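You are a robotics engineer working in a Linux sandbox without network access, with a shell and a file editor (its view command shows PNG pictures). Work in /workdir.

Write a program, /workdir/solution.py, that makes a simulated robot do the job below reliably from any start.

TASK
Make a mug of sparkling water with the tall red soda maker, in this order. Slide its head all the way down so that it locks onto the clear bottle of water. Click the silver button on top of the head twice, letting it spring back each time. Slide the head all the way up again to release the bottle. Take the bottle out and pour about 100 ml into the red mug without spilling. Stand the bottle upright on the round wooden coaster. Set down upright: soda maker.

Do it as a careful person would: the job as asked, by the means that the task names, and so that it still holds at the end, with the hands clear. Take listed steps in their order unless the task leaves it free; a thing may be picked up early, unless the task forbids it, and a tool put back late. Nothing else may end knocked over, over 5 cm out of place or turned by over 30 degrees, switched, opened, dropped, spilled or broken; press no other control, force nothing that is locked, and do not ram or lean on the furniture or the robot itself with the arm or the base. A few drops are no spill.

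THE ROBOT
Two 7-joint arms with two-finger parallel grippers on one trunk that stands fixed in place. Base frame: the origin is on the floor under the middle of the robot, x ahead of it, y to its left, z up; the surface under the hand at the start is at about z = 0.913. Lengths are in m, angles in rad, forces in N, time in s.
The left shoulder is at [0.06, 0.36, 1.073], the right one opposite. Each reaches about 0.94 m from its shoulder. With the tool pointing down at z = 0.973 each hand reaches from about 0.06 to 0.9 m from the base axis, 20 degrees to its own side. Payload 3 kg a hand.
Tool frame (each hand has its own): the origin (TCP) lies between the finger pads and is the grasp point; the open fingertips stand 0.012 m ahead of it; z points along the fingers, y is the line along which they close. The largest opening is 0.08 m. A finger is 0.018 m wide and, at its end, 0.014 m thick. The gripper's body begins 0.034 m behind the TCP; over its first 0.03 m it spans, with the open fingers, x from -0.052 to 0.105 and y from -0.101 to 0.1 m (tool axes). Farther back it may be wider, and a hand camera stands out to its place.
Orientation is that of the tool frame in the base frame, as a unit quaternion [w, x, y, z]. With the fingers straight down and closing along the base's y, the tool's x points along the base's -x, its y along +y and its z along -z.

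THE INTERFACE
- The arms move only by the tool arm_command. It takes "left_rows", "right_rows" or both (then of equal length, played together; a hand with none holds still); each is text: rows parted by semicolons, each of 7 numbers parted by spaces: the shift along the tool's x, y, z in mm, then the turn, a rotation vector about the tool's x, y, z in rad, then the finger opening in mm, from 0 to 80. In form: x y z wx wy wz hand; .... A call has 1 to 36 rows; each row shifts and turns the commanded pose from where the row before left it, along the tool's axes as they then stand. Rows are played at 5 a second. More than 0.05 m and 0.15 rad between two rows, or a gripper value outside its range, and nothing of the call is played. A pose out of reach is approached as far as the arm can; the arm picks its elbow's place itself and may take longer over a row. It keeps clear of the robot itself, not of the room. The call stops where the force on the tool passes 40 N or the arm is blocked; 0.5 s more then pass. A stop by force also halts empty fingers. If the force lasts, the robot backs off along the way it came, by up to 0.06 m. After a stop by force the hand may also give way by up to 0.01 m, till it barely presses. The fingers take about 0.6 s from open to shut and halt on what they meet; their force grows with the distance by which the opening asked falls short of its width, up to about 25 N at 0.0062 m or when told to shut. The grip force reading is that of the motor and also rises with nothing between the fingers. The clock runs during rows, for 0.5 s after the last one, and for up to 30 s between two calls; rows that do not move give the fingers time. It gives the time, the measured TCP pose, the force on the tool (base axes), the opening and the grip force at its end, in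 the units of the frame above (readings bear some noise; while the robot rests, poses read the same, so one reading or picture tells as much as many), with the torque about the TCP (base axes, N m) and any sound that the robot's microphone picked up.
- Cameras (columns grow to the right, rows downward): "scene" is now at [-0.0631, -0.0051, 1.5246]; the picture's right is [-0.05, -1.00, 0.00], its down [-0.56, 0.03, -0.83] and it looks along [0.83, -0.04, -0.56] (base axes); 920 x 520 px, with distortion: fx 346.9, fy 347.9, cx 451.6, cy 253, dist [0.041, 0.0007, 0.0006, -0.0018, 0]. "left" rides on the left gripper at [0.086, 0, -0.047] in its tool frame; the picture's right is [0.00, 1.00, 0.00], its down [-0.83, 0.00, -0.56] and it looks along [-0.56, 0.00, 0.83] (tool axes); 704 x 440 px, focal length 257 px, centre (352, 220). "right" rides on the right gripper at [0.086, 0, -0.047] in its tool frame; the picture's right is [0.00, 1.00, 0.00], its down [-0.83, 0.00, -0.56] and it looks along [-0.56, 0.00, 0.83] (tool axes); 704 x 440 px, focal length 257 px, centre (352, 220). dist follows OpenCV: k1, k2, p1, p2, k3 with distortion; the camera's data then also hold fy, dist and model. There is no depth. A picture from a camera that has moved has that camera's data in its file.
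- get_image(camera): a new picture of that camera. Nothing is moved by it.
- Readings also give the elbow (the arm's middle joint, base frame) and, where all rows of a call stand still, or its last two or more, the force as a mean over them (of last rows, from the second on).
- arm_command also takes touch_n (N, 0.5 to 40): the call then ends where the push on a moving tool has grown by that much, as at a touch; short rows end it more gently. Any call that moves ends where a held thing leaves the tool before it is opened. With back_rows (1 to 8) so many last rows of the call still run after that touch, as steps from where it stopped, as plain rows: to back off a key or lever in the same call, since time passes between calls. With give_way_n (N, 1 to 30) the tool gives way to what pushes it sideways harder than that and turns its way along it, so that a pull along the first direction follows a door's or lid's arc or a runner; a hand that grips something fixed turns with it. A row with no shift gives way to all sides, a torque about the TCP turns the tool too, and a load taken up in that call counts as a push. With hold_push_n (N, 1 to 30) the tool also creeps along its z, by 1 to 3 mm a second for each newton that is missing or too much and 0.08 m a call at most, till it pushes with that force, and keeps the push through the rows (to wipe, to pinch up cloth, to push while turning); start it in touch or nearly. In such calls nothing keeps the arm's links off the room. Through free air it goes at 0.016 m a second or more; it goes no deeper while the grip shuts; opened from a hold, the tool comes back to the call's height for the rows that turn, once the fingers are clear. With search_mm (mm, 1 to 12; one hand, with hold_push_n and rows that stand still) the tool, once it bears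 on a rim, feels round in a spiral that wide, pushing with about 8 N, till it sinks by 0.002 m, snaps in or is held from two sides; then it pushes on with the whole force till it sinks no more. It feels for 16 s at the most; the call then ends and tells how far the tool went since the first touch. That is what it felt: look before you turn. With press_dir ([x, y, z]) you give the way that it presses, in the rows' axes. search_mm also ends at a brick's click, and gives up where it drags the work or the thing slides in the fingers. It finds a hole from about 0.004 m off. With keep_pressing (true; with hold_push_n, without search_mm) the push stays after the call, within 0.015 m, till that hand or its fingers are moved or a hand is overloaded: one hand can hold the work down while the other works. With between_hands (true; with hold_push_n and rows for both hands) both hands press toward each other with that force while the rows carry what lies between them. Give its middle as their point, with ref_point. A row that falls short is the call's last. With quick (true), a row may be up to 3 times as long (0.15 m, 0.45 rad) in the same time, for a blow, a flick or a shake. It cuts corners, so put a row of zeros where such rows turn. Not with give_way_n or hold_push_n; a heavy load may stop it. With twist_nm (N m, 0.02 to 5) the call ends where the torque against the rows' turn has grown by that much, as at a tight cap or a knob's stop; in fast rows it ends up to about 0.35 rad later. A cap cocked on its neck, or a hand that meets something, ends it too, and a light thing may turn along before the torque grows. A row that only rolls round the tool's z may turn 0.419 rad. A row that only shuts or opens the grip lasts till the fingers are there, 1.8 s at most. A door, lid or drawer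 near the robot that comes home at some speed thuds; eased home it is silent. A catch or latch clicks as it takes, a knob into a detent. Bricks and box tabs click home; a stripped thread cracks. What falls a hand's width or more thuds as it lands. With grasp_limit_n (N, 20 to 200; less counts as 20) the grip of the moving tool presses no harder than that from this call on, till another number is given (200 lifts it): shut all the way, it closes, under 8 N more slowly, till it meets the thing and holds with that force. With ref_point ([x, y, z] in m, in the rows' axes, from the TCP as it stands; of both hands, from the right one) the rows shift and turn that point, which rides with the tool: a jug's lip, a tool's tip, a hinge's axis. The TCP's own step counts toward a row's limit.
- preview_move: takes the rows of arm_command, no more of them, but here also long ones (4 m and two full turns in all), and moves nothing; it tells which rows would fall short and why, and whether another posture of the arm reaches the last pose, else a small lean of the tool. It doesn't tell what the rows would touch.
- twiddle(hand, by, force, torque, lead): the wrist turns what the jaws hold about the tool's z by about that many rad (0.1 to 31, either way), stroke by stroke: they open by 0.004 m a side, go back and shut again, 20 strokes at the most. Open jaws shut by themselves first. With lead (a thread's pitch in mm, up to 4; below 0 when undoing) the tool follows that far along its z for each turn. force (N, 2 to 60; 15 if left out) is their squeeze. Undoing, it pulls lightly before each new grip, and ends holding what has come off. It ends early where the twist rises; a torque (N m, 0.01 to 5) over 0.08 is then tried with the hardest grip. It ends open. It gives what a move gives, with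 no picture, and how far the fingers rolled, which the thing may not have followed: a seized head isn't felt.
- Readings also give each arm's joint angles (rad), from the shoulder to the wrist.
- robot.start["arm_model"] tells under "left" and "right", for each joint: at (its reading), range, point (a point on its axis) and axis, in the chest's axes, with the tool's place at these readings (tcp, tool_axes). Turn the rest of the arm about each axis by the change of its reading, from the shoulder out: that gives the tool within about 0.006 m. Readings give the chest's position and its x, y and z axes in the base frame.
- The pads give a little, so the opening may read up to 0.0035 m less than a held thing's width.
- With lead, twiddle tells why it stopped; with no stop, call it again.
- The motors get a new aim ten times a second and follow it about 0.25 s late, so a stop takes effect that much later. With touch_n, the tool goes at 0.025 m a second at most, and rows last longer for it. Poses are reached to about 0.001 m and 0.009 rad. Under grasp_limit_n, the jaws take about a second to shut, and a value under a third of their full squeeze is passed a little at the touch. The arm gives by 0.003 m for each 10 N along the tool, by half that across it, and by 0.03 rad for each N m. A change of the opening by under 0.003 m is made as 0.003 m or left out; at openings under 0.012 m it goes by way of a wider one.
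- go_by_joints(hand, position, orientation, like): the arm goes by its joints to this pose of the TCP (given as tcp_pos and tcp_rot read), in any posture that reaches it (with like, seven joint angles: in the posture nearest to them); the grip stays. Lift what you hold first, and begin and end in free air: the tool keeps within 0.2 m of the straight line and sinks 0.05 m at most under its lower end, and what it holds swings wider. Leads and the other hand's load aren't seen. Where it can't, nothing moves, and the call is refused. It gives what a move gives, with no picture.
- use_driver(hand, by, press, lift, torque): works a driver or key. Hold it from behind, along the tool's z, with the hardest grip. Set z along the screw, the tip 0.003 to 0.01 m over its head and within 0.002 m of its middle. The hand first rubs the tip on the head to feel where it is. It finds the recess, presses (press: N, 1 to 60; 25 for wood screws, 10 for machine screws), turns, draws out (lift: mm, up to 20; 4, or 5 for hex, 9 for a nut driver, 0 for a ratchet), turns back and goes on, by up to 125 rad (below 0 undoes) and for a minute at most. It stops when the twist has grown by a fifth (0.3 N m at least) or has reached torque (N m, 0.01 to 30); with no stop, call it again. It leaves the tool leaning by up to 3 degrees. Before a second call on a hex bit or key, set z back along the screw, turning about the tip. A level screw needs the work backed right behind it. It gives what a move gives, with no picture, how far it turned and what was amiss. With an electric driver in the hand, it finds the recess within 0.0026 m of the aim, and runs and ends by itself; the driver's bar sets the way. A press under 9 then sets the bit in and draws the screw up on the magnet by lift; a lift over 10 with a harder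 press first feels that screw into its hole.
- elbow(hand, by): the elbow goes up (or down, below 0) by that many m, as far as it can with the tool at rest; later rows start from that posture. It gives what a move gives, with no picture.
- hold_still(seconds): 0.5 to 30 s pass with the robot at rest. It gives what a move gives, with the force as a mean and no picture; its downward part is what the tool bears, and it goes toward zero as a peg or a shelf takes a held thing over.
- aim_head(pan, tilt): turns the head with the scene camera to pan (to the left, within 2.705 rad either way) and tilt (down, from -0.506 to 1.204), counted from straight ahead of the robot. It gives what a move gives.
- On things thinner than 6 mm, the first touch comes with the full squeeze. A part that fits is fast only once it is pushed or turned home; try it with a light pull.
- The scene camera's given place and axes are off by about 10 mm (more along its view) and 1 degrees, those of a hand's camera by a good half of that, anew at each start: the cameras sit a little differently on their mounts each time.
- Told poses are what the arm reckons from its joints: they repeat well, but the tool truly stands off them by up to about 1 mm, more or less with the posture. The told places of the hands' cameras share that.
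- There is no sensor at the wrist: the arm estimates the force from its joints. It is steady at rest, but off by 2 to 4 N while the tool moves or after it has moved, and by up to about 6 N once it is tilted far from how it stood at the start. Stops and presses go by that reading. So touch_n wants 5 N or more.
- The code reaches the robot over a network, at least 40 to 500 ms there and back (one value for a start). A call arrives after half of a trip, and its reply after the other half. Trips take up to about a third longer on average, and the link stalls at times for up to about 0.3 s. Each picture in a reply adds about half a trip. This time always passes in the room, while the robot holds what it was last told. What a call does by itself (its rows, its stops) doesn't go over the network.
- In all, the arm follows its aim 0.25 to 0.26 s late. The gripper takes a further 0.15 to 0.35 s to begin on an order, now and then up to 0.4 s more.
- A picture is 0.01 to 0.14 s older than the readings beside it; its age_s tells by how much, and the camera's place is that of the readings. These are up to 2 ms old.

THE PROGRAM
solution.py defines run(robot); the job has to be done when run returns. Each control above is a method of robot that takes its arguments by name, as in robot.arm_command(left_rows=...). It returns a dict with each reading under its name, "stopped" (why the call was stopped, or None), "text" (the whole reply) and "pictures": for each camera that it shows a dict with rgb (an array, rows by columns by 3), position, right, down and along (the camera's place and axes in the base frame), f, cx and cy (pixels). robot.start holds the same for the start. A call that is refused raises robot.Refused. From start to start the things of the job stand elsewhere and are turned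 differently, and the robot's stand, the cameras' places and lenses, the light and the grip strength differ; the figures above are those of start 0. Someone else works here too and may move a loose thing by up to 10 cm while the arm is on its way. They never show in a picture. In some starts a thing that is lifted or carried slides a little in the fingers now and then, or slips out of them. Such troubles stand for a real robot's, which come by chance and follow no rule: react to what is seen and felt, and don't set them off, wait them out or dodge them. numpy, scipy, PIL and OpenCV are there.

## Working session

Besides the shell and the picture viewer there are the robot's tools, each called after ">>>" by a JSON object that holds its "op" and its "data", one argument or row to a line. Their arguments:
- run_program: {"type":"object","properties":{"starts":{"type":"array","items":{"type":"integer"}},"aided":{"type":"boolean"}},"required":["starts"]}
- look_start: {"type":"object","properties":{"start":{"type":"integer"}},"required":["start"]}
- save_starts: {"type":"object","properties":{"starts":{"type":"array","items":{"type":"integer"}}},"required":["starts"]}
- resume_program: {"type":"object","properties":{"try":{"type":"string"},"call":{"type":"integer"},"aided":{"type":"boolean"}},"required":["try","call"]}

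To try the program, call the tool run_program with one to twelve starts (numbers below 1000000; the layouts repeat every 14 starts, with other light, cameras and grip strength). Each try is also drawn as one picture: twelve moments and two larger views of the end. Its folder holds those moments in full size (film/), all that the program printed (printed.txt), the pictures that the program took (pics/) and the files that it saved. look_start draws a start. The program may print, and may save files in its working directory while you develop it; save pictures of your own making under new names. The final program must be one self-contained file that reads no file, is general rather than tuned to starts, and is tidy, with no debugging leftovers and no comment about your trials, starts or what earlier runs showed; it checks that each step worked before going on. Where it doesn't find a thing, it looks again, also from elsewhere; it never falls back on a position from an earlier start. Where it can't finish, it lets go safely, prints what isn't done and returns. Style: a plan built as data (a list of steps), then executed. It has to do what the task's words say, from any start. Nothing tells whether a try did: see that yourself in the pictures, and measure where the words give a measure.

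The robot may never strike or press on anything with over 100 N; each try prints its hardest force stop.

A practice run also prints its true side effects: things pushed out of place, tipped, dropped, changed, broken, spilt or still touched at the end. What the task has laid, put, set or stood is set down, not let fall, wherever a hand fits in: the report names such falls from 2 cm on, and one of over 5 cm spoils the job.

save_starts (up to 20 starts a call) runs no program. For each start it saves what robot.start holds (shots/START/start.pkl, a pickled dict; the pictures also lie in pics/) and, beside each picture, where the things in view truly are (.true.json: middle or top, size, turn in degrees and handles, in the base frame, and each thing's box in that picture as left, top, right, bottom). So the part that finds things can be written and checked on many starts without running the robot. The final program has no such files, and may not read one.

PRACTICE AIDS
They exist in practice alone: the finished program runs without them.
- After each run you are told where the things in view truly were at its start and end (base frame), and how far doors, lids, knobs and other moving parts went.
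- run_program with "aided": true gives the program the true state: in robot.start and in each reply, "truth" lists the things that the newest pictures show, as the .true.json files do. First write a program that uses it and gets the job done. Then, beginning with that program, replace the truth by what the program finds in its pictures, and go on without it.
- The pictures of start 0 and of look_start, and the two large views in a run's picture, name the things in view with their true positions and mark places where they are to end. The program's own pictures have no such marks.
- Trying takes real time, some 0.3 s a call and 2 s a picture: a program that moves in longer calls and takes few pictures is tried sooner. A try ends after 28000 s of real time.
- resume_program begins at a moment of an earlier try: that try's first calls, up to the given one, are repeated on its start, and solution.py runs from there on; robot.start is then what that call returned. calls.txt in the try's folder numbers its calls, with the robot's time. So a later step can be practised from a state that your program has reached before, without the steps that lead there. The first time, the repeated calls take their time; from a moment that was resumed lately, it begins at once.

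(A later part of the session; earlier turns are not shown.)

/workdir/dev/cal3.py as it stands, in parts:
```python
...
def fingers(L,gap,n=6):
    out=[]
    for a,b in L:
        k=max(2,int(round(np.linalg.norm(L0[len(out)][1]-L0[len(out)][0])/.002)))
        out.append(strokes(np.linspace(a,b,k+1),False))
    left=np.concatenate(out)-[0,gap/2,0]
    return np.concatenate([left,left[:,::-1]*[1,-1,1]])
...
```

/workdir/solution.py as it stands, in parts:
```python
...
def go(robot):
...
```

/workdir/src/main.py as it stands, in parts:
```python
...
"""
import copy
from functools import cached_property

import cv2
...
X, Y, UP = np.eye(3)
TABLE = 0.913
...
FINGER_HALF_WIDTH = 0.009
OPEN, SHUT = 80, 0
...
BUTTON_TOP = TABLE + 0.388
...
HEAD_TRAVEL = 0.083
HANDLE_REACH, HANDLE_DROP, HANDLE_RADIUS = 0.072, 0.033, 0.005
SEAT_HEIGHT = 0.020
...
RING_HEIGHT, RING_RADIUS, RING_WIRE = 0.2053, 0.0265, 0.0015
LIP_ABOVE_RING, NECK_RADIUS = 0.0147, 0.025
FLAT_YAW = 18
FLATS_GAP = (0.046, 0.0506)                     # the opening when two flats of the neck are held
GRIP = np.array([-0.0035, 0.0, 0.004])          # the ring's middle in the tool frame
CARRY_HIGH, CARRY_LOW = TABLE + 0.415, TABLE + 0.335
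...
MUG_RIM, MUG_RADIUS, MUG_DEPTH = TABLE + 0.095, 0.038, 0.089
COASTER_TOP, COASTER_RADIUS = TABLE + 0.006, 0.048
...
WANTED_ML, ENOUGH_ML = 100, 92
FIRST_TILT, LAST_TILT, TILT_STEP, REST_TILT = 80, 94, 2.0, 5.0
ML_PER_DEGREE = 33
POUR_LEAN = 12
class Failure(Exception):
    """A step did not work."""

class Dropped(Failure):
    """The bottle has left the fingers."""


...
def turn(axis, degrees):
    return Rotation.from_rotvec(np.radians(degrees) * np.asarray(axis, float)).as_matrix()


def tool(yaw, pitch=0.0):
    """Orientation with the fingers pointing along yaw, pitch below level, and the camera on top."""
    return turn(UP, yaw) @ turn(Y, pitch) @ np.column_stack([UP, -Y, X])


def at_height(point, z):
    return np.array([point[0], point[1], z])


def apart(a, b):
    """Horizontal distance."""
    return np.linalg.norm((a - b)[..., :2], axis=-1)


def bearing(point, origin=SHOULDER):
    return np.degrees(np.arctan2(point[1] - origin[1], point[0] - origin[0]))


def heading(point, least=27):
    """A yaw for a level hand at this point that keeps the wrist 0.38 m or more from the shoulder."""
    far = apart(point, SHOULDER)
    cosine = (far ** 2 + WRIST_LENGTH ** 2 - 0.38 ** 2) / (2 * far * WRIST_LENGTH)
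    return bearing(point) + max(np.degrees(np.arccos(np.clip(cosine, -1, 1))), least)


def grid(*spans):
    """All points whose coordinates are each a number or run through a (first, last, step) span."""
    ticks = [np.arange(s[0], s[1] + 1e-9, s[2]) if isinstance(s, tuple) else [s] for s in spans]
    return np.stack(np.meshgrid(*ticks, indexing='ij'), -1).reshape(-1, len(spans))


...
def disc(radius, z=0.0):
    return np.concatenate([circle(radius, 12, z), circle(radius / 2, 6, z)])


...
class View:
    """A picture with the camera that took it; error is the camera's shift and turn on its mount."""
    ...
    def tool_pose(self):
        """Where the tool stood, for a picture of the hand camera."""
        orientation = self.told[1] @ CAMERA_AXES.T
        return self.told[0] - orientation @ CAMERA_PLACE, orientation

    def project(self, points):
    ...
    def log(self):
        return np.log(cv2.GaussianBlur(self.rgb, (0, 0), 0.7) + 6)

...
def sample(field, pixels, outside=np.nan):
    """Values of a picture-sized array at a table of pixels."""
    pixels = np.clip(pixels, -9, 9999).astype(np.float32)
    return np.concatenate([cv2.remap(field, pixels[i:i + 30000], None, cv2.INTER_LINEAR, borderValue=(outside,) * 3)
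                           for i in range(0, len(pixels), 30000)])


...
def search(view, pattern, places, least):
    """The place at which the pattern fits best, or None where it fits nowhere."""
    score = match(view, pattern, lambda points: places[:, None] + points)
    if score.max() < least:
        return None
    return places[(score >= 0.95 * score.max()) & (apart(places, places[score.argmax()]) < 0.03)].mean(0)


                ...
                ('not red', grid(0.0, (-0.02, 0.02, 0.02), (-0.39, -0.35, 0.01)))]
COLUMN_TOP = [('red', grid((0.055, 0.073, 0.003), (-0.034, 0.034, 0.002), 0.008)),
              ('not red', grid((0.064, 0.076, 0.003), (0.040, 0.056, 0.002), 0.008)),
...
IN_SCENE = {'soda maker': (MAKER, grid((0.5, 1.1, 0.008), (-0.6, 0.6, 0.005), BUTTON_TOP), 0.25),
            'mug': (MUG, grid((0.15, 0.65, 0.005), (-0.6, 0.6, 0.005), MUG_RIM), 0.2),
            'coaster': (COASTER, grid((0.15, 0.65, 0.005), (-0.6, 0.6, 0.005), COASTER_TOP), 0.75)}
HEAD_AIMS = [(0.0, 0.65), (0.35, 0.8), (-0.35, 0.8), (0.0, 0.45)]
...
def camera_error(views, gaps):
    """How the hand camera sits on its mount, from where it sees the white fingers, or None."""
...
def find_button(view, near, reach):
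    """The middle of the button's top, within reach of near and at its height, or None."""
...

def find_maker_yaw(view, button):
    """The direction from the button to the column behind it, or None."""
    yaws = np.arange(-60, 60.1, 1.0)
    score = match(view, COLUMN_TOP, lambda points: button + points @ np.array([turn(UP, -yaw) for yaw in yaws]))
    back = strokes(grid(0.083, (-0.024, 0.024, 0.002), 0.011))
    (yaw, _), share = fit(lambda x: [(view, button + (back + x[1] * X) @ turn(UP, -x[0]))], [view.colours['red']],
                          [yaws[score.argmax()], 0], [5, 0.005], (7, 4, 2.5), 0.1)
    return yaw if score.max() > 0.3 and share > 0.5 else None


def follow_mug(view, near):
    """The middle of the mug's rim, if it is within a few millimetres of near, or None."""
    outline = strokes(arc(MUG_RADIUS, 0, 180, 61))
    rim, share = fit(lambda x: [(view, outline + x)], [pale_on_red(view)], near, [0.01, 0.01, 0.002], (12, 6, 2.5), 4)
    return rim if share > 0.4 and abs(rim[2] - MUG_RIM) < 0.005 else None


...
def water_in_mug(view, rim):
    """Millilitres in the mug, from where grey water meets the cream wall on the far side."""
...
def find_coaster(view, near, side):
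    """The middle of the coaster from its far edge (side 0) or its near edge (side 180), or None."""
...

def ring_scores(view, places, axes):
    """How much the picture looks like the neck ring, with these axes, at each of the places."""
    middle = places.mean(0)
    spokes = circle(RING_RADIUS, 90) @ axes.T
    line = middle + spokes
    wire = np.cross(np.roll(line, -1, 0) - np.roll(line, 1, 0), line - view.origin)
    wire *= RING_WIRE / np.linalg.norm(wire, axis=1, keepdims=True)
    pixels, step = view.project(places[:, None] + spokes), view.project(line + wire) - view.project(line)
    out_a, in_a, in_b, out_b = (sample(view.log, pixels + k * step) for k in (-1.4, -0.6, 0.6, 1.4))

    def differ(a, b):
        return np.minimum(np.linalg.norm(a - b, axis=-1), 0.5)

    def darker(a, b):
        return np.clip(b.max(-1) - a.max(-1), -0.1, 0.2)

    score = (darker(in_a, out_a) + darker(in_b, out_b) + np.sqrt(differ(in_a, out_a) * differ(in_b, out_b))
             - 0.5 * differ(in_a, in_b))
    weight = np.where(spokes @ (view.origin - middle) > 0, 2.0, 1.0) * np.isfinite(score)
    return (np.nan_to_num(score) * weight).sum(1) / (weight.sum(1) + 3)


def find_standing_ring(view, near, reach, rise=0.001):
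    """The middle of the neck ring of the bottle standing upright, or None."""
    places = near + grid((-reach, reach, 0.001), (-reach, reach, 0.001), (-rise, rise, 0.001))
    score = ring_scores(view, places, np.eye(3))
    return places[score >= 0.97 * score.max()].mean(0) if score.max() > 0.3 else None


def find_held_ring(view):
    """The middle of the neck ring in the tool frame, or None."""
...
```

```bash
cd /workdir/src; python - <<'EOF'
s=open('main.py').read()
a=s.index('COLUMN_TOP = '); b=s.index('MUG = [')
s=s[:a]+s[b:]
a=s.index('def find_maker_yaw'); b=s.index('def follow_mug')
s=s[:a]+'''def find_facing(view, button):
    """The direction from the head's bright U-shaped handle to the button, or None."""
    yaws = np.arange(-60, 60.1, 0.5)
    turns = np.array([turn(UP, -yaw) for yaw in yaws])

    def brightness(wider):
        bar = grid(-HANDLE_REACH - wider, (-0.016, 0.016, 0.002), -HANDLE_DROP)
        leg = grid((-0.066, -0.046, 0.002), 0.0245 + wider, -HANDLE_DROP)
        handle = np.concatenate([bar, leg, leg * [1, -1, 1]])
        return sample(view.log.min(2), view.project(button + handle @ turns), 0.0).mean(1)

    score = brightness(0) - (brightness(0.0075) + brightness(-0.0075)) / 2
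    return yaws[score >= 0.85 * score.max()].mean() if score.max() > 0.55 else None


'''+s[b:]
s=s.replace('''def ring_scores(''','''def find_free_spot(view, mug, coaster):
    """A bare piece of table between the mug and the coaster, or as near to there as there is one."""
    middle = at_height((mug + coaster) / 2, TABLE)
    places = middle + grid((-0.15, 0.02, 0.01), (-0.25, 0.25, 0.01), 0.0)
    shade = sample(view.log, view.project(places[:, None] + np.concatenate([disc(0.075), disc(0.055)])))
    odd = ~(np.abs(shade - np.nanmedian(shade, axis=(0, 1))).max(2) < 0.55)
    cost = (apart(places, middle) + odd.mean(1)
            + 10 * np.maximum(0.14 - apart(places, mug), 0) + 10 * np.maximum(0.115 - apart(places, coaster), 0))
    return places[cost.argmin()]


def ring_scores(''')
s=s.replace("import copy\n","import copy\nfrom collections import namedtuple\n")
s+='''

# ---------------------------------------------------------------- the robot

class Hand:
    """One arm, moved to absolute poses; aim is the pose that it was last sent to."""

    def __init__(self, robot, side):
        self.robot, self.side, self.reply, self.opening = robot, side, robot.start, OPEN
        self.aim = self.pose

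    @property
    def pose(self):
        w, x, y, z = self.reply[self.side + '_tcp_rot']
        return np.array(self.reply[self.side + '_tcp_pos']), Rotation.from_quat([x, y, z, w]).as_matrix()

    @property
    def gap(self):
        return self.reply[self.side + '_finger_gap']

    def play(self, poses, **options):
        """One row to each of the poses. Tells whether the arm was stopped on the way."""
        rows = []
        for position, orientation in poses:
            shift = self.aim[1].T @ (position - self.aim[0]) * 1000
            spin = Rotation.from_matrix(self.aim[1].T @ orientation).as_rotvec()
            rows.append(' '.join('%.5f' % value for value in (*shift, *spin, self.opening)))
            self.aim = position, orientation
        for first in range(0, len(rows), 36):
            self.reply = self.robot.arm_command(**{self.side + '_rows': '; '.join(rows[first:first + 36])}, **options)
            if self.reply['stopped']:
                break
        if self.reply['stopped'] or 'out of reach' in self.reply['text']:
            self.aim = self.pose
        return bool(self.reply['stopped'])

    def line(self, position, orientation, step, spin):
        start, posture = self.aim
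        whole = Rotation.from_matrix(posture.T @ orientation).as_rotvec(degrees=True)
        count = max(1, int(np.ceil(max(np.linalg.norm(position - start) / step, np.linalg.norm(whole) / spin))))
        return [(start + (position - start) * k, posture @ turn(whole, k)) for k in np.arange(1, count + 1) / count]

    def follow(self, poses, slack=0.008):
        """Go through the poses in free air."""
        if self.play(poses):
            raise Failure('the arm was stopped: %s' % self.reply['stopped'])
        if np.linalg.norm(self.pose[0] - poses[-1][0]) > slack:
            raise Failure('a pose is out of reach')

    def move(self, position, orientation=None, step=0.03, spin=7.0, slack=0.008):
        orientation = self.aim[1] if orientation is None else orientation
        self.follow(self.line(np.array(position, float), orientation, step, spin), slack)

    def shift(self, by, **how):
        self.move(self.aim[0] + by, **how)

    def touch(self, height, force, step):
        """Go straight up or down to this height until the push grows by force. Tells whether it did."""
        return self.play(self.line(at_height(self.aim[0], height), self.aim[1], step, 7.0), touch_n=force)

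    def grip(self, opening):
        self.opening = opening
        self.play([self.aim])


class Job:
    """The robot and what it knows so far."""

    def __init__(self, robot):
        self.robot, self.hand = robot, Hand(robot, 'left')
        self.error = None               # of the hand camera on its mount
        self.scene = None               # the last view of the scene camera
        self.button = None              # the middle of the button's top, wherever the head is
        self.facing = 0.0               # from the front of the soda maker to its back
        self.clicks = 0
        self.ring = None                # the neck ring of the standing bottle
        self.hold = None                # the neck ring in the tool frame while the bottle is held
        self.mug = self.coaster = None
        self.poured = 0.0

    def look(self):
        picture = self.robot.get_image(camera='left')['pictures']['left']
        return View(picture) if self.error is None else View(picture, self.error)

    def look_around(self, *names):
        """Rough places of things, from the scene camera."""
        found = {}
        for pan, tilt in HEAD_AIMS:
            self.robot.aim_head(pan=pan, tilt=tilt)
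            view = View(self.robot.get_image(camera='scene')['pictures']['scene'])
            self.scene = self.scene if found else view
            for name in names:
                place = found[name] if name in found else search(view, *IN_SCENE[name])
                if place is not None:
                    found[name] = place
            if len(found) == len(names):
                return [found[name] for name in names]
        raise Failure('the %s is not to be seen' % ' or the '.join(name for name in names if name not in found))

    @property
    def head_is_down(self):
        return self.button[2] < BUTTON_TOP - HEAD_TRAVEL / 2

    def by_button(self, front, up):
        """The point so far in front of the button's top and so far above it."""
        return self.button - front * turn(UP, self.facing) @ X + up * UP

    def at_maker(self, pitch=0.0):
        """An orientation square to two flats of the bottle's neck, with the wrist within reach."""
        side = -1 if self.facing - FLAT_YAW - bearing(self.button) > 15.5 else 1
        return tool(self.facing + side * FLAT_YAW, pitch)


def stand_aside(job):
    """Take the left hand to where it hides nothing from the scene camera."""
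    job.hand.move([0.45, 0.36, 1.42], step=0.04, slack=0.05)
    job.hand.move([0.50, 0.36, 1.38], tool(45, 10), slack=0.05)


def clear_view(job):
    right = Hand(job.robot, 'right')
    right.move(at_height(right.aim[0] / 2 + [0.15, -0.25, 0], 1.47), step=0.04, slack=0.1)
    right.move([0.25, -0.62, 1.42], step=0.04, slack=0.1)
    stand_aside(job)


# ---------------------------------------------------------------- working the soda maker

def calibrate(job):
    views, gaps = [], []
    for opening in (OPEN, SHUT):
        job.hand.grip(opening)
        job.hand.play([job.hand.aim])
        views.append(job.look())
        gaps.append(job.hand.gap)
    job.error = camera_error(views, gaps)


def sight_maker(job, within):
    """Look at the head from close by: it has to be within this distance of where it is expected."""
    job.hand.opening = SHUT
    job.hand.move(job.by_button(0.125, 0.034), job.at_maker(20))
    view = job.look()
    button = find_button(view, job.button, 0.03)
    if button is None or apart(button, job.button) > within:
        raise Failure('the head is not where it should be')
    job.button = button
    return view


def find_maker(job):
    """Find the head from afar, whether it is up or down, then take its exact place and facing."""
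    if job.button is None:
        job.button, = job.look_around('soda maker')
    for front, up in ((0.28, 0.10), (0.33, 0.12), (0.25, 0.15)):
        job.hand.move(at_height(job.by_button(front, 0), BUTTON_TOP + up), job.at_maker(), step=0.04, slack=0.1)
        if job.error is None:
            calibrate(job)
        if job.error is None:
            continue
        view = job.look()
        for height in sorted((BUTTON_TOP, BUTTON_TOP - HEAD_TRAVEL), key=lambda z: abs(z - job.button[2])):
            button = find_button(view, at_height(job.button, height), 0.18)
            if button is not None:
                job.button = button
                facing = find_facing(sight_maker(job, 0.03), job.button)
                if facing is None:
                    raise Failure('the handle of the head is not to be seen')
                job.facing = facing
                return
    job.button = None
    stand_aside(job)
    raise Failure('the hand camera does not see the soda maker')


def slide_head(job, way):
    """From beside the handle's bar, push it up (way 1) or down (way -1) to the end of its travel."""
    top = BUTTON_TOP - (HEAD_TRAVEL if way < 0 else 0)
    end = top - HANDLE_DROP - way * (HANDLE_RADIUS + FINGER_HALF_WIDTH)
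    for force in (14, 18, 24):
        if not job.hand.touch(end + way * 0.009, force, 0.01):
            raise Failure('the fingers missed the handle')
        if way * (end - job.hand.pose[0][2]) < 0.003:
            job.button = at_height(job.button, top)
            job.hand.shift(-way * 0.02 * UP, step=0.01)
            return
    raise Failure('the head sticks')


def lower_head(job):
    job.hand.move(job.by_button(HANDLE_REACH, 0.0), job.at_maker())
    slide_head(job, -1)
    job.hand.move(job.by_button(HANDLE_REACH + 0.01, 0.034))
    sight_maker(job, 0.004)


def click_twice(job):
    hand, orientation = job.hand, job.at_maker(22)
    force = 8
    while job.clicks < 2:
        above = at_height(job.button - 0.005 * orientation[:, 2], job.button[2] + 0.032)
        hand.move(above, orientation)
        hand.shift(-0.012 * UP, step=0.005)
        hand.touch(job.button[2] + 0.003, force, 0.0015)
        if 'click' in hand.reply['text']:
            job.clicks += 1
        else:
            force += 5
        hand.move(above, step=0.008)
        sight_maker(job, 0.003)
        if force > 20:
            raise Failure('the button does not click')


def raise_head(job):
    job.hand.move(job.by_button(0.12, 0.0), job.at_maker())
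    job.hand.move(job.by_button(0.12, -0.058))
    job.hand.move(job.by_button(HANDLE_REACH, -0.058), step=0.015)
    slide_head(job, 1)
    job.hand.move(at_height(job.by_button(0.125, 0), job.hand.aim[0][2]))
    sight_maker(job, 0.004)


# ---------------------------------------------------------------- handling the bottle

def held_ring(job):
    position, orientation = job.hand.aim
    return position + orientation @ job.hold


def check_hold(job, view, slack):
    """See how the bottle sits in the fingers. Tells whether it is within slack of where it should."""
    hold = find_held_ring(view)
    if hold is not None:
        job.hold = hold
    down, _, forward = (GRIP - job.hold) * [1, 1, -1]
    return down < slack and abs(forward) < slack + 0.002


def pick_up(job, orientation, stand_offs=(0.015,)):
    """Grip the standing bottle by two flats of its neck and lift it clear of the ground."""
    hand = job.hand
    for twist in (0, 12, -12):
        turned = turn(UP, twist) @ orientation
        hand.grip(OPEN)
        for stand_off in stand_offs:
            hand.move(job.ring - turned @ (GRIP + stand_off * UP), turned, step=0.02)
            view = job.look()
            ring = find_standing_ring(view, job.ring, 0.012)
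            if ring is None:
                raise Failure('the bottle is not where it should be')
            job.ring = ring
        hand.shift(job.ring - turned @ GRIP - view.tool_pose[0], step=0.006)
        hand.grip(SHUT)
        if FLATS_GAP[0] < hand.gap < FLATS_GAP[1]:
            job.hold, job.ring = GRIP, None
            hand.shift(0.009 * UP, step=0.003)
            return
        stand_offs = stand_offs[-1:]
    hand.grip(OPEN)
    raise Failure('the fingers get no firm hold of the bottle')


def set_down(job, place, ground):
    """Lower the upright bottle at this place until it bears on the ground, and let go."""
    hand = job.hand
    bearing_pose = at_height(place, ground + RING_HEIGHT) - hand.aim[1] @ job.hold
    hand.move(at_height(bearing_pose, hand.aim[0][2]), step=0.02)
    hand.move(at_height(bearing_pose, min(hand.aim[0][2], bearing_pose[2] + 0.016)), step=0.02)
    for _ in range(3):
        before = hand.pose[0][2]
        if not hand.touch(bearing_pose[2] - 0.02, 6, 0.002):
            raise Failure('the bottle finds no ground')
        if hand.pose[0][2] < bearing_pose[2] + 0.004 or hand.pose[0][2] > before - 0.002:
            break
    expected, job.hold = at_height(held_ring(job), ground + RING_HEIGHT), None
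    hand.grip(OPEN)
    ring = find_standing_ring(job.look(), expected, 0.022)
    job.ring = expected if ring is None else ring


def carry(job, place, orientation, height):
    """Take the upright bottle over the things on the table to this place and height."""
    hand = job.hand
    top = max(hand.aim[0][2], height)
    if top > hand.aim[0][2] + 0.002:
        hand.move(at_height(hand.aim[0], top), step=0.025)
    hand.move(at_height(place, top), orientation)
    if top > height + 0.002:
        hand.move(at_height(place, height))


def set_aside(job):
    spot = find_free_spot(job.scene, job.mug, job.coaster)
    carry(job, spot, tool(heading(spot)), CARRY_LOW)
    set_down(job, spot, TABLE)


def survey(job):
    """From in front of the soda maker, where the hand hides nothing, find the mug and the coaster."""
    carry(job, job.by_button(0.14, 0), job.at_maker(), CARRY_HIGH)
    job.mug, job.coaster = job.look_around('mug', 'coaster')


def take_bottle(job):
    hand, orientation = job.hand, job.at_maker()
    if job.hold is None:
        job.ring = at_height(job.button, TABLE + SEAT_HEIGHT + RING_HEIGHT)
        hand.opening = OPEN
        hand.move(job.by_button(0.14, -0.10), orientation)
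        pick_up(job, orientation, (0.106, 0.015))
    hand.move(at_height(job.by_button(0.14, 0), hand.aim[0][2]), step=0.015)
    survey(job)


# ---------------------------------------------------------------- pouring

def pouring_pose(job, tilt, ahead=-0.010, short=0.016, above=0.062, lean=POUR_LEAN):
    """The tool pose that tips the bottle to the right with its lip so placed from the middle of the mug's rim."""
    yaw = heading(job.mug, 35)
    _, right, forward = tool(yaw).T
    tip = turn(forward, tilt)
    orientation = tip @ tool(yaw - lean)
    lip = at_height(job.mug, MUG_RIM + above) + ahead * forward - short * right
    return lip - tip @ (LIP_ABOVE_RING * UP + NECK_RADIUS * right) - orientation @ job.hold, orientation


def upright_pose(job):
    return pouring_pose(job, 0, -0.04, 0.09, 0.265, 0)


def see_mug(job, finder):
    """Look at the mug, its water and the grip from a pose of the pour."""
    view = job.look()
    rim = finder(view, job.mug)
    if rim is None:
        raise Lost('the mug is not where it should be')
    job.mug = rim
    if not check_hold(job, view, 0.007):
        raise Failure('the bottle has slid in the fingers')
    return view


def dose(job, tilt):
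    """Tip the bottle to this tilt for a moment and back, in one call so that the timing is exact."""
    rest = tilt - REST_TILT
    tilts = [*np.linspace(rest, tilt, 5)[1:], *[tilt] * 8, tilt - REST_TILT / 2, *[rest] * 6]
    job.hand.follow([pouring_pose(job, angle) for angle in tilts])


def head_for(ml):
    """How many millilitres have to stand above the lip for one dose to give so many."""
    return ml + 7.0 * np.sqrt(ml)


def fill_mug(job):
    hand = job.hand
    hand.move(*pouring_pose(job, 60, -0.075, 0.03, 0.212), step=0.02, spin=4.6)
    see_mug(job, find_mug)
    hand.move(*pouring_pose(job, 72, -0.035, 0.016, 0.122), step=0.02, spin=3.4)
    see_mug(job, follow_mug)
    tilt = FIRST_TILT + job.poured / ML_PER_DEGREE
    while job.poured < ENOUGH_ML:
        if tilt > LAST_TILT:
            raise Failure('no water comes')
        hand.move(*pouring_pose(job, tilt - REST_TILT), step=0.01, spin=1.7)
        dose(job, tilt)
        before, view = job.poured, job.look()
        rim = follow_mug(view, job.mug)
        if rim is None:
            raise Lost('the mug is not where it should be')
        job.mug, job.poured = rim, water_in_mug(view, rim)
        gain, need = max(job.poured - before, 0), max(WANTED_ML - job.poured, 0)
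        tilt += min((head_for(need) - head_for(gain) + gain) / ML_PER_DEGREE, TILT_STEP)
        if job.poured < ENOUGH_ML and not check_hold(job, view, 0.007):
            raise Failure('the bottle has slid in the fingers')


def pour(job):
    hand = job.hand
    if job.hold is None:
        pick_up(job, hand.aim[1])
    for regrips in range(3):
        position, orientation = upright_pose(job)
        carry(job, position, orientation, position[2])
        if check_hold(job, job.look(), 0.004) or regrips == 2:
            break
        set_aside(job)
        pick_up(job, hand.aim[1])
    try:
        fill_mug(job)
    finally:
        if hand.aim[0][2] < MUG_RIM + 0.12:
            hand.move(*pouring_pose(job, 70, -0.010, 0.018, 0.11), step=0.02, spin=4.6)
        hand.move(*pouring_pose(job, 50, -0.02, 0.04, 0.20), step=0.02, spin=4.6)
        hand.move(*upright_pose(job), step=0.02, spin=4.6)
    print('The mug holds about %.0f ml.' % job.poured)


# ---------------------------------------------------------------- finishing

def stand_on_coaster(job):
    hand = job.hand
    if job.hold is None:
        pick_up(job, hand.aim[1])
    orientation = tool(heading(job.coaster))
    carry(job, job.coaster, orientation, CARRY_LOW)
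    hand.shift(-0.11 * orientation[:, 2], slack=0.04)
    view = job.look()
    check_hold(job, view, 0.004)
    coaster = find_coaster(view, job.coaster, 0)
    for tolerance in (0.007, 0.012, 0.02):
        if coaster is None:
            raise Lost('the coaster is not where it should be')
        job.coaster = coaster
        if job.hold is None:
            pick_up(job, orientation)
        set_down(job, coaster, COASTER_TOP)
        hand.move(job.ring - orientation @ (GRIP + 0.10 * UP), step=0.02, slack=0.04)
        coaster = find_coaster(job.look(), job.coaster, 180)
        if coaster is not None and apart(coaster, job.ring) < tolerance:
            return
    raise Failure('the bottle does not come to stand on the middle of the coaster')


def withdraw(job):
    """Back the empty hand out of whatever it is near, and raise it."""
    hand = job.hand
    near_bottle = job.ring is not None and apart(hand.aim[0], job.ring) < 0.09
    if near_bottle or (job.button is not None and apart(hand.aim[0], job.button) < 0.12):
        hand.shift(-0.11 * hand.aim[1][:, 2], step=0.02, slack=0.05)
    hand.move(at_height(hand.aim[0], max(hand.aim[0][2], CARRY_HIGH)), slack=0.1)


def finish(job):
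    withdraw(job)
    stand_aside(job)
    job.look_around('soda maker')


def let_go(job):
    """Stand the bottle down if it is held, and take the hand away."""
    if job.hold is not None:
        if apart(held_ring(job), job.button) < 0.12:
            set_down(job, job.button, TABLE + SEAT_HEIGHT)
        else:
            set_aside(job)
    withdraw(job)


def find_maker_again(job, failure):
    if job.hold is None:
        withdraw(job)
        find_maker(job)


def regain(job, failure):
    """Look for the mug and the coaster anew if one of them has gone."""
    if isinstance(failure, Lost):
        if job.hold is None:
            pick_up(job, job.hand.aim[1])
        survey(job)


def nothing(job, failure):
    pass


Step = namedtuple('Step', 'goal do tries recover')
PLAN = [
    Step('move the arms out of the view', clear_view, 1, nothing),
    Step('find the soda maker', find_maker, 3, nothing),
    Step('slide the head down onto the bottle', lower_head, 3, find_maker_again),
    Step('click the button twice', click_twice, 3, find_maker_again),
    Step('slide the head up', raise_head, 3, find_maker_again),
    Step('take the bottle out', take_bottle, 3, find_maker_again),
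    Step('pour about 100 ml into the mug', pour, 6, regain),
    Step('stand the bottle on the coaster', stand_on_coaster, 3, regain),
    Step('take the hand away and see that the soda maker stands upright', finish, 1, nothing),
]


def attempt(job, step):
    """Do a step, recovering and trying again when it fails. Tells whether it is done."""
    failure = None
    for _ in range(step.tries):
        try:
            if failure is not None:
                step.recover(job, failure)
            step.do(job)
            return True
        except (Failure, job.robot.Refused) as error:
            failure = error
            print('Trouble with "%s": %s.' % (step.goal, error))
    return False


def run(robot):
    job = Job(robot)
    for index, step in enumerate(PLAN):
        if not attempt(job, step):
            try:
                let_go(job)
            except (Failure, robot.Refused) as error:
                print('Trouble in letting go: %s.' % error)
            print('Not done: %s.' % '; '.join(left.goal for left in PLAN[index:]))
            return
    print('Done.')
'''
s=s.replace('''class Dropped(Failure):
    """The bottle has left the fingers."""''','''class Lost(Failure):
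    """The mug or the coaster has to be looked for again."""''')
open('main.py','w').write(s)
EOF
cat > tail.py <<'EOF'


# ---- development logging
import pickle as _pk, traceback as _tb, time as _tm
_run, _play, _look = run, Hand.play, Job.look
_log = open('log.txt', 'w'); _J = []
def _p(*a): print(*a, file=_log, flush=True)
def _who():
    return '>'.join(f.name for f in _tb.extract_stack()[:-2] if f.name not in ('run', '_lrun', 'attempt', 'move', 'follow', 'shift', 'w', '<module>') and 'solution' in f.filename)
def _lplay(self, poses, **o):
    r = _play(self, poses, **o); l = self.reply
    extra = [x[:70] for x in l['text'].split('\n') if not x.startswith(('t:', 'left_', 'right_', 'chest', 'head pan', 'left joints', 'right joints'))]
    _p(l['t'], _who(), np.round(self.pose[0], 4).tolist(), 'F', np.round(l[self.side + '_force'], 0).tolist(), self.gap, extra or '')
    return r
Hand.play = _lplay
def _wrap(name):
    f = globals()[name]
    def w(*a, **k):
        t = _tm.process_time(); r = f(*a, **k); _p('   ', name, None if r is None else np.round(r, 4).tolist(), '%.1fs' % (_tm.process_time() - t), a[1] if name == 'dose' else ''); return r
    globals()[name] = w
for _n in 'camera_error find_button find_facing follow_mug water_in_mug find_coaster find_free_spot find_standing_ring find_held_ring dose'.split(): _wrap(_n)
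def run(robot):
    try: _run(robot)
    except Exception: print(_tb.format_exc()[-600:])
EOF
cat > /workdir/dev/build.sh <<'EOF'
#!/bin/sh
cd /workdir; if [ "$1" = clean ]; then cp src/main.py solution.py; else cat src/main.py src/tail.py $1 > solution.py; fi; python -c "import ast;ast.parse(open('solution.py').read())"; wc -l solution.py
EOF
chmod +x /workdir/dev/build.sh; /workdir/dev/build.sh; grep -rh "out of reach" /workdir/runs/*/printed.txt /workdir/runs/*/log.txt | cut -c1-400 | head -3
```

```text
935 solution.py
move t 64.2 left [0.6775, 0.0629, 1.1495] [0.109, 0.699, -0.109, 0.699] F [-1.5, -0.8, -1.4] T [-0.2, -0.18, 0.01] gap 0.0801 0.1 q [0.023, 0.105, 0.454, 2.068, -2.855, 0.62, -0.283] stop None ['left hand out of reach, approached as far as the arm can: row 4 (row 4: joint 5 at its end (1 is at the shoulder); short by 0.01 m and 0.035 rad)']
```

>>> {"op": "run_program", "data": {
  "starts": [16]
}}

```text
start 16: the program ran to its end; ended at 170 s after 97 calls; force stops 0; side effects: none; picture: runs/019_start16/film.png
truly, at the start (base frame, m): soda maker head middle [0.786, 0.03, 1.266], slid to 0.0 (shut 0.0, open 0.083); soda maker button middle [0.78, 0.03, 1.297], slid to -0.0 (shut 0.0, open 0.004); soda maker bottle middle [0.78, 0.03, 1.043], turned -90.0 degrees; mug middle [0.246, -0.196, 0.961], turned -107.0 degrees; coaster middle [0.433, 0.327, 0.916], turned -115.0 degrees
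truly, at the end (base frame, m): soda maker head middle [0.786, 0.03, 1.266], slid to 0.0 (shut 0.0, open 0.083); soda maker button middle [0.78, 0.03, 1.297], slid to -0.0 (shut 0.0, open 0.004); soda maker bottle middle [0.435, 0.326, 1.029], turned -37.0 degrees; mug middle [0.246, -0.196, 0.961], turned -107.0 degrees; coaster middle [0.433, 0.327, 0.916], turned -115.0 degrees; citrus press lever middle [0.822, 0.26, 1.316], turned to -75.0 degrees (shut -75.0, open 0.0)
truly, parts that move: soda maker head slides from 0 (shut) to 83 (open) mm: 0 at the start, 0 to 83 on the way, 0 at the end; soda maker button slides from 0 (shut) to 4 (open) mm: -0 at the start, -0 to 3.7 on the way, -0 at the end; citrus press lever turns from -75 (shut) to 0 (open) degrees: -75 at the start, -75 to -75 on the way, -75 at the end; coffee mill crank turns from 0 (shut) to 360 (open) degrees: -0 at the start, -0 to -0 on the way, -0 at the end; waffle iron switch turns from 0 (shut) to 38 (open) degrees: 0 at the start, 0 to 0 on the way, 0 at the end; waffle iron lid turns from 0 (shut) to 100 (open) degrees: -0 at the start, -0 to -0 on the way, -0 at the end
The mug holds about 96 ml.
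Done.
```

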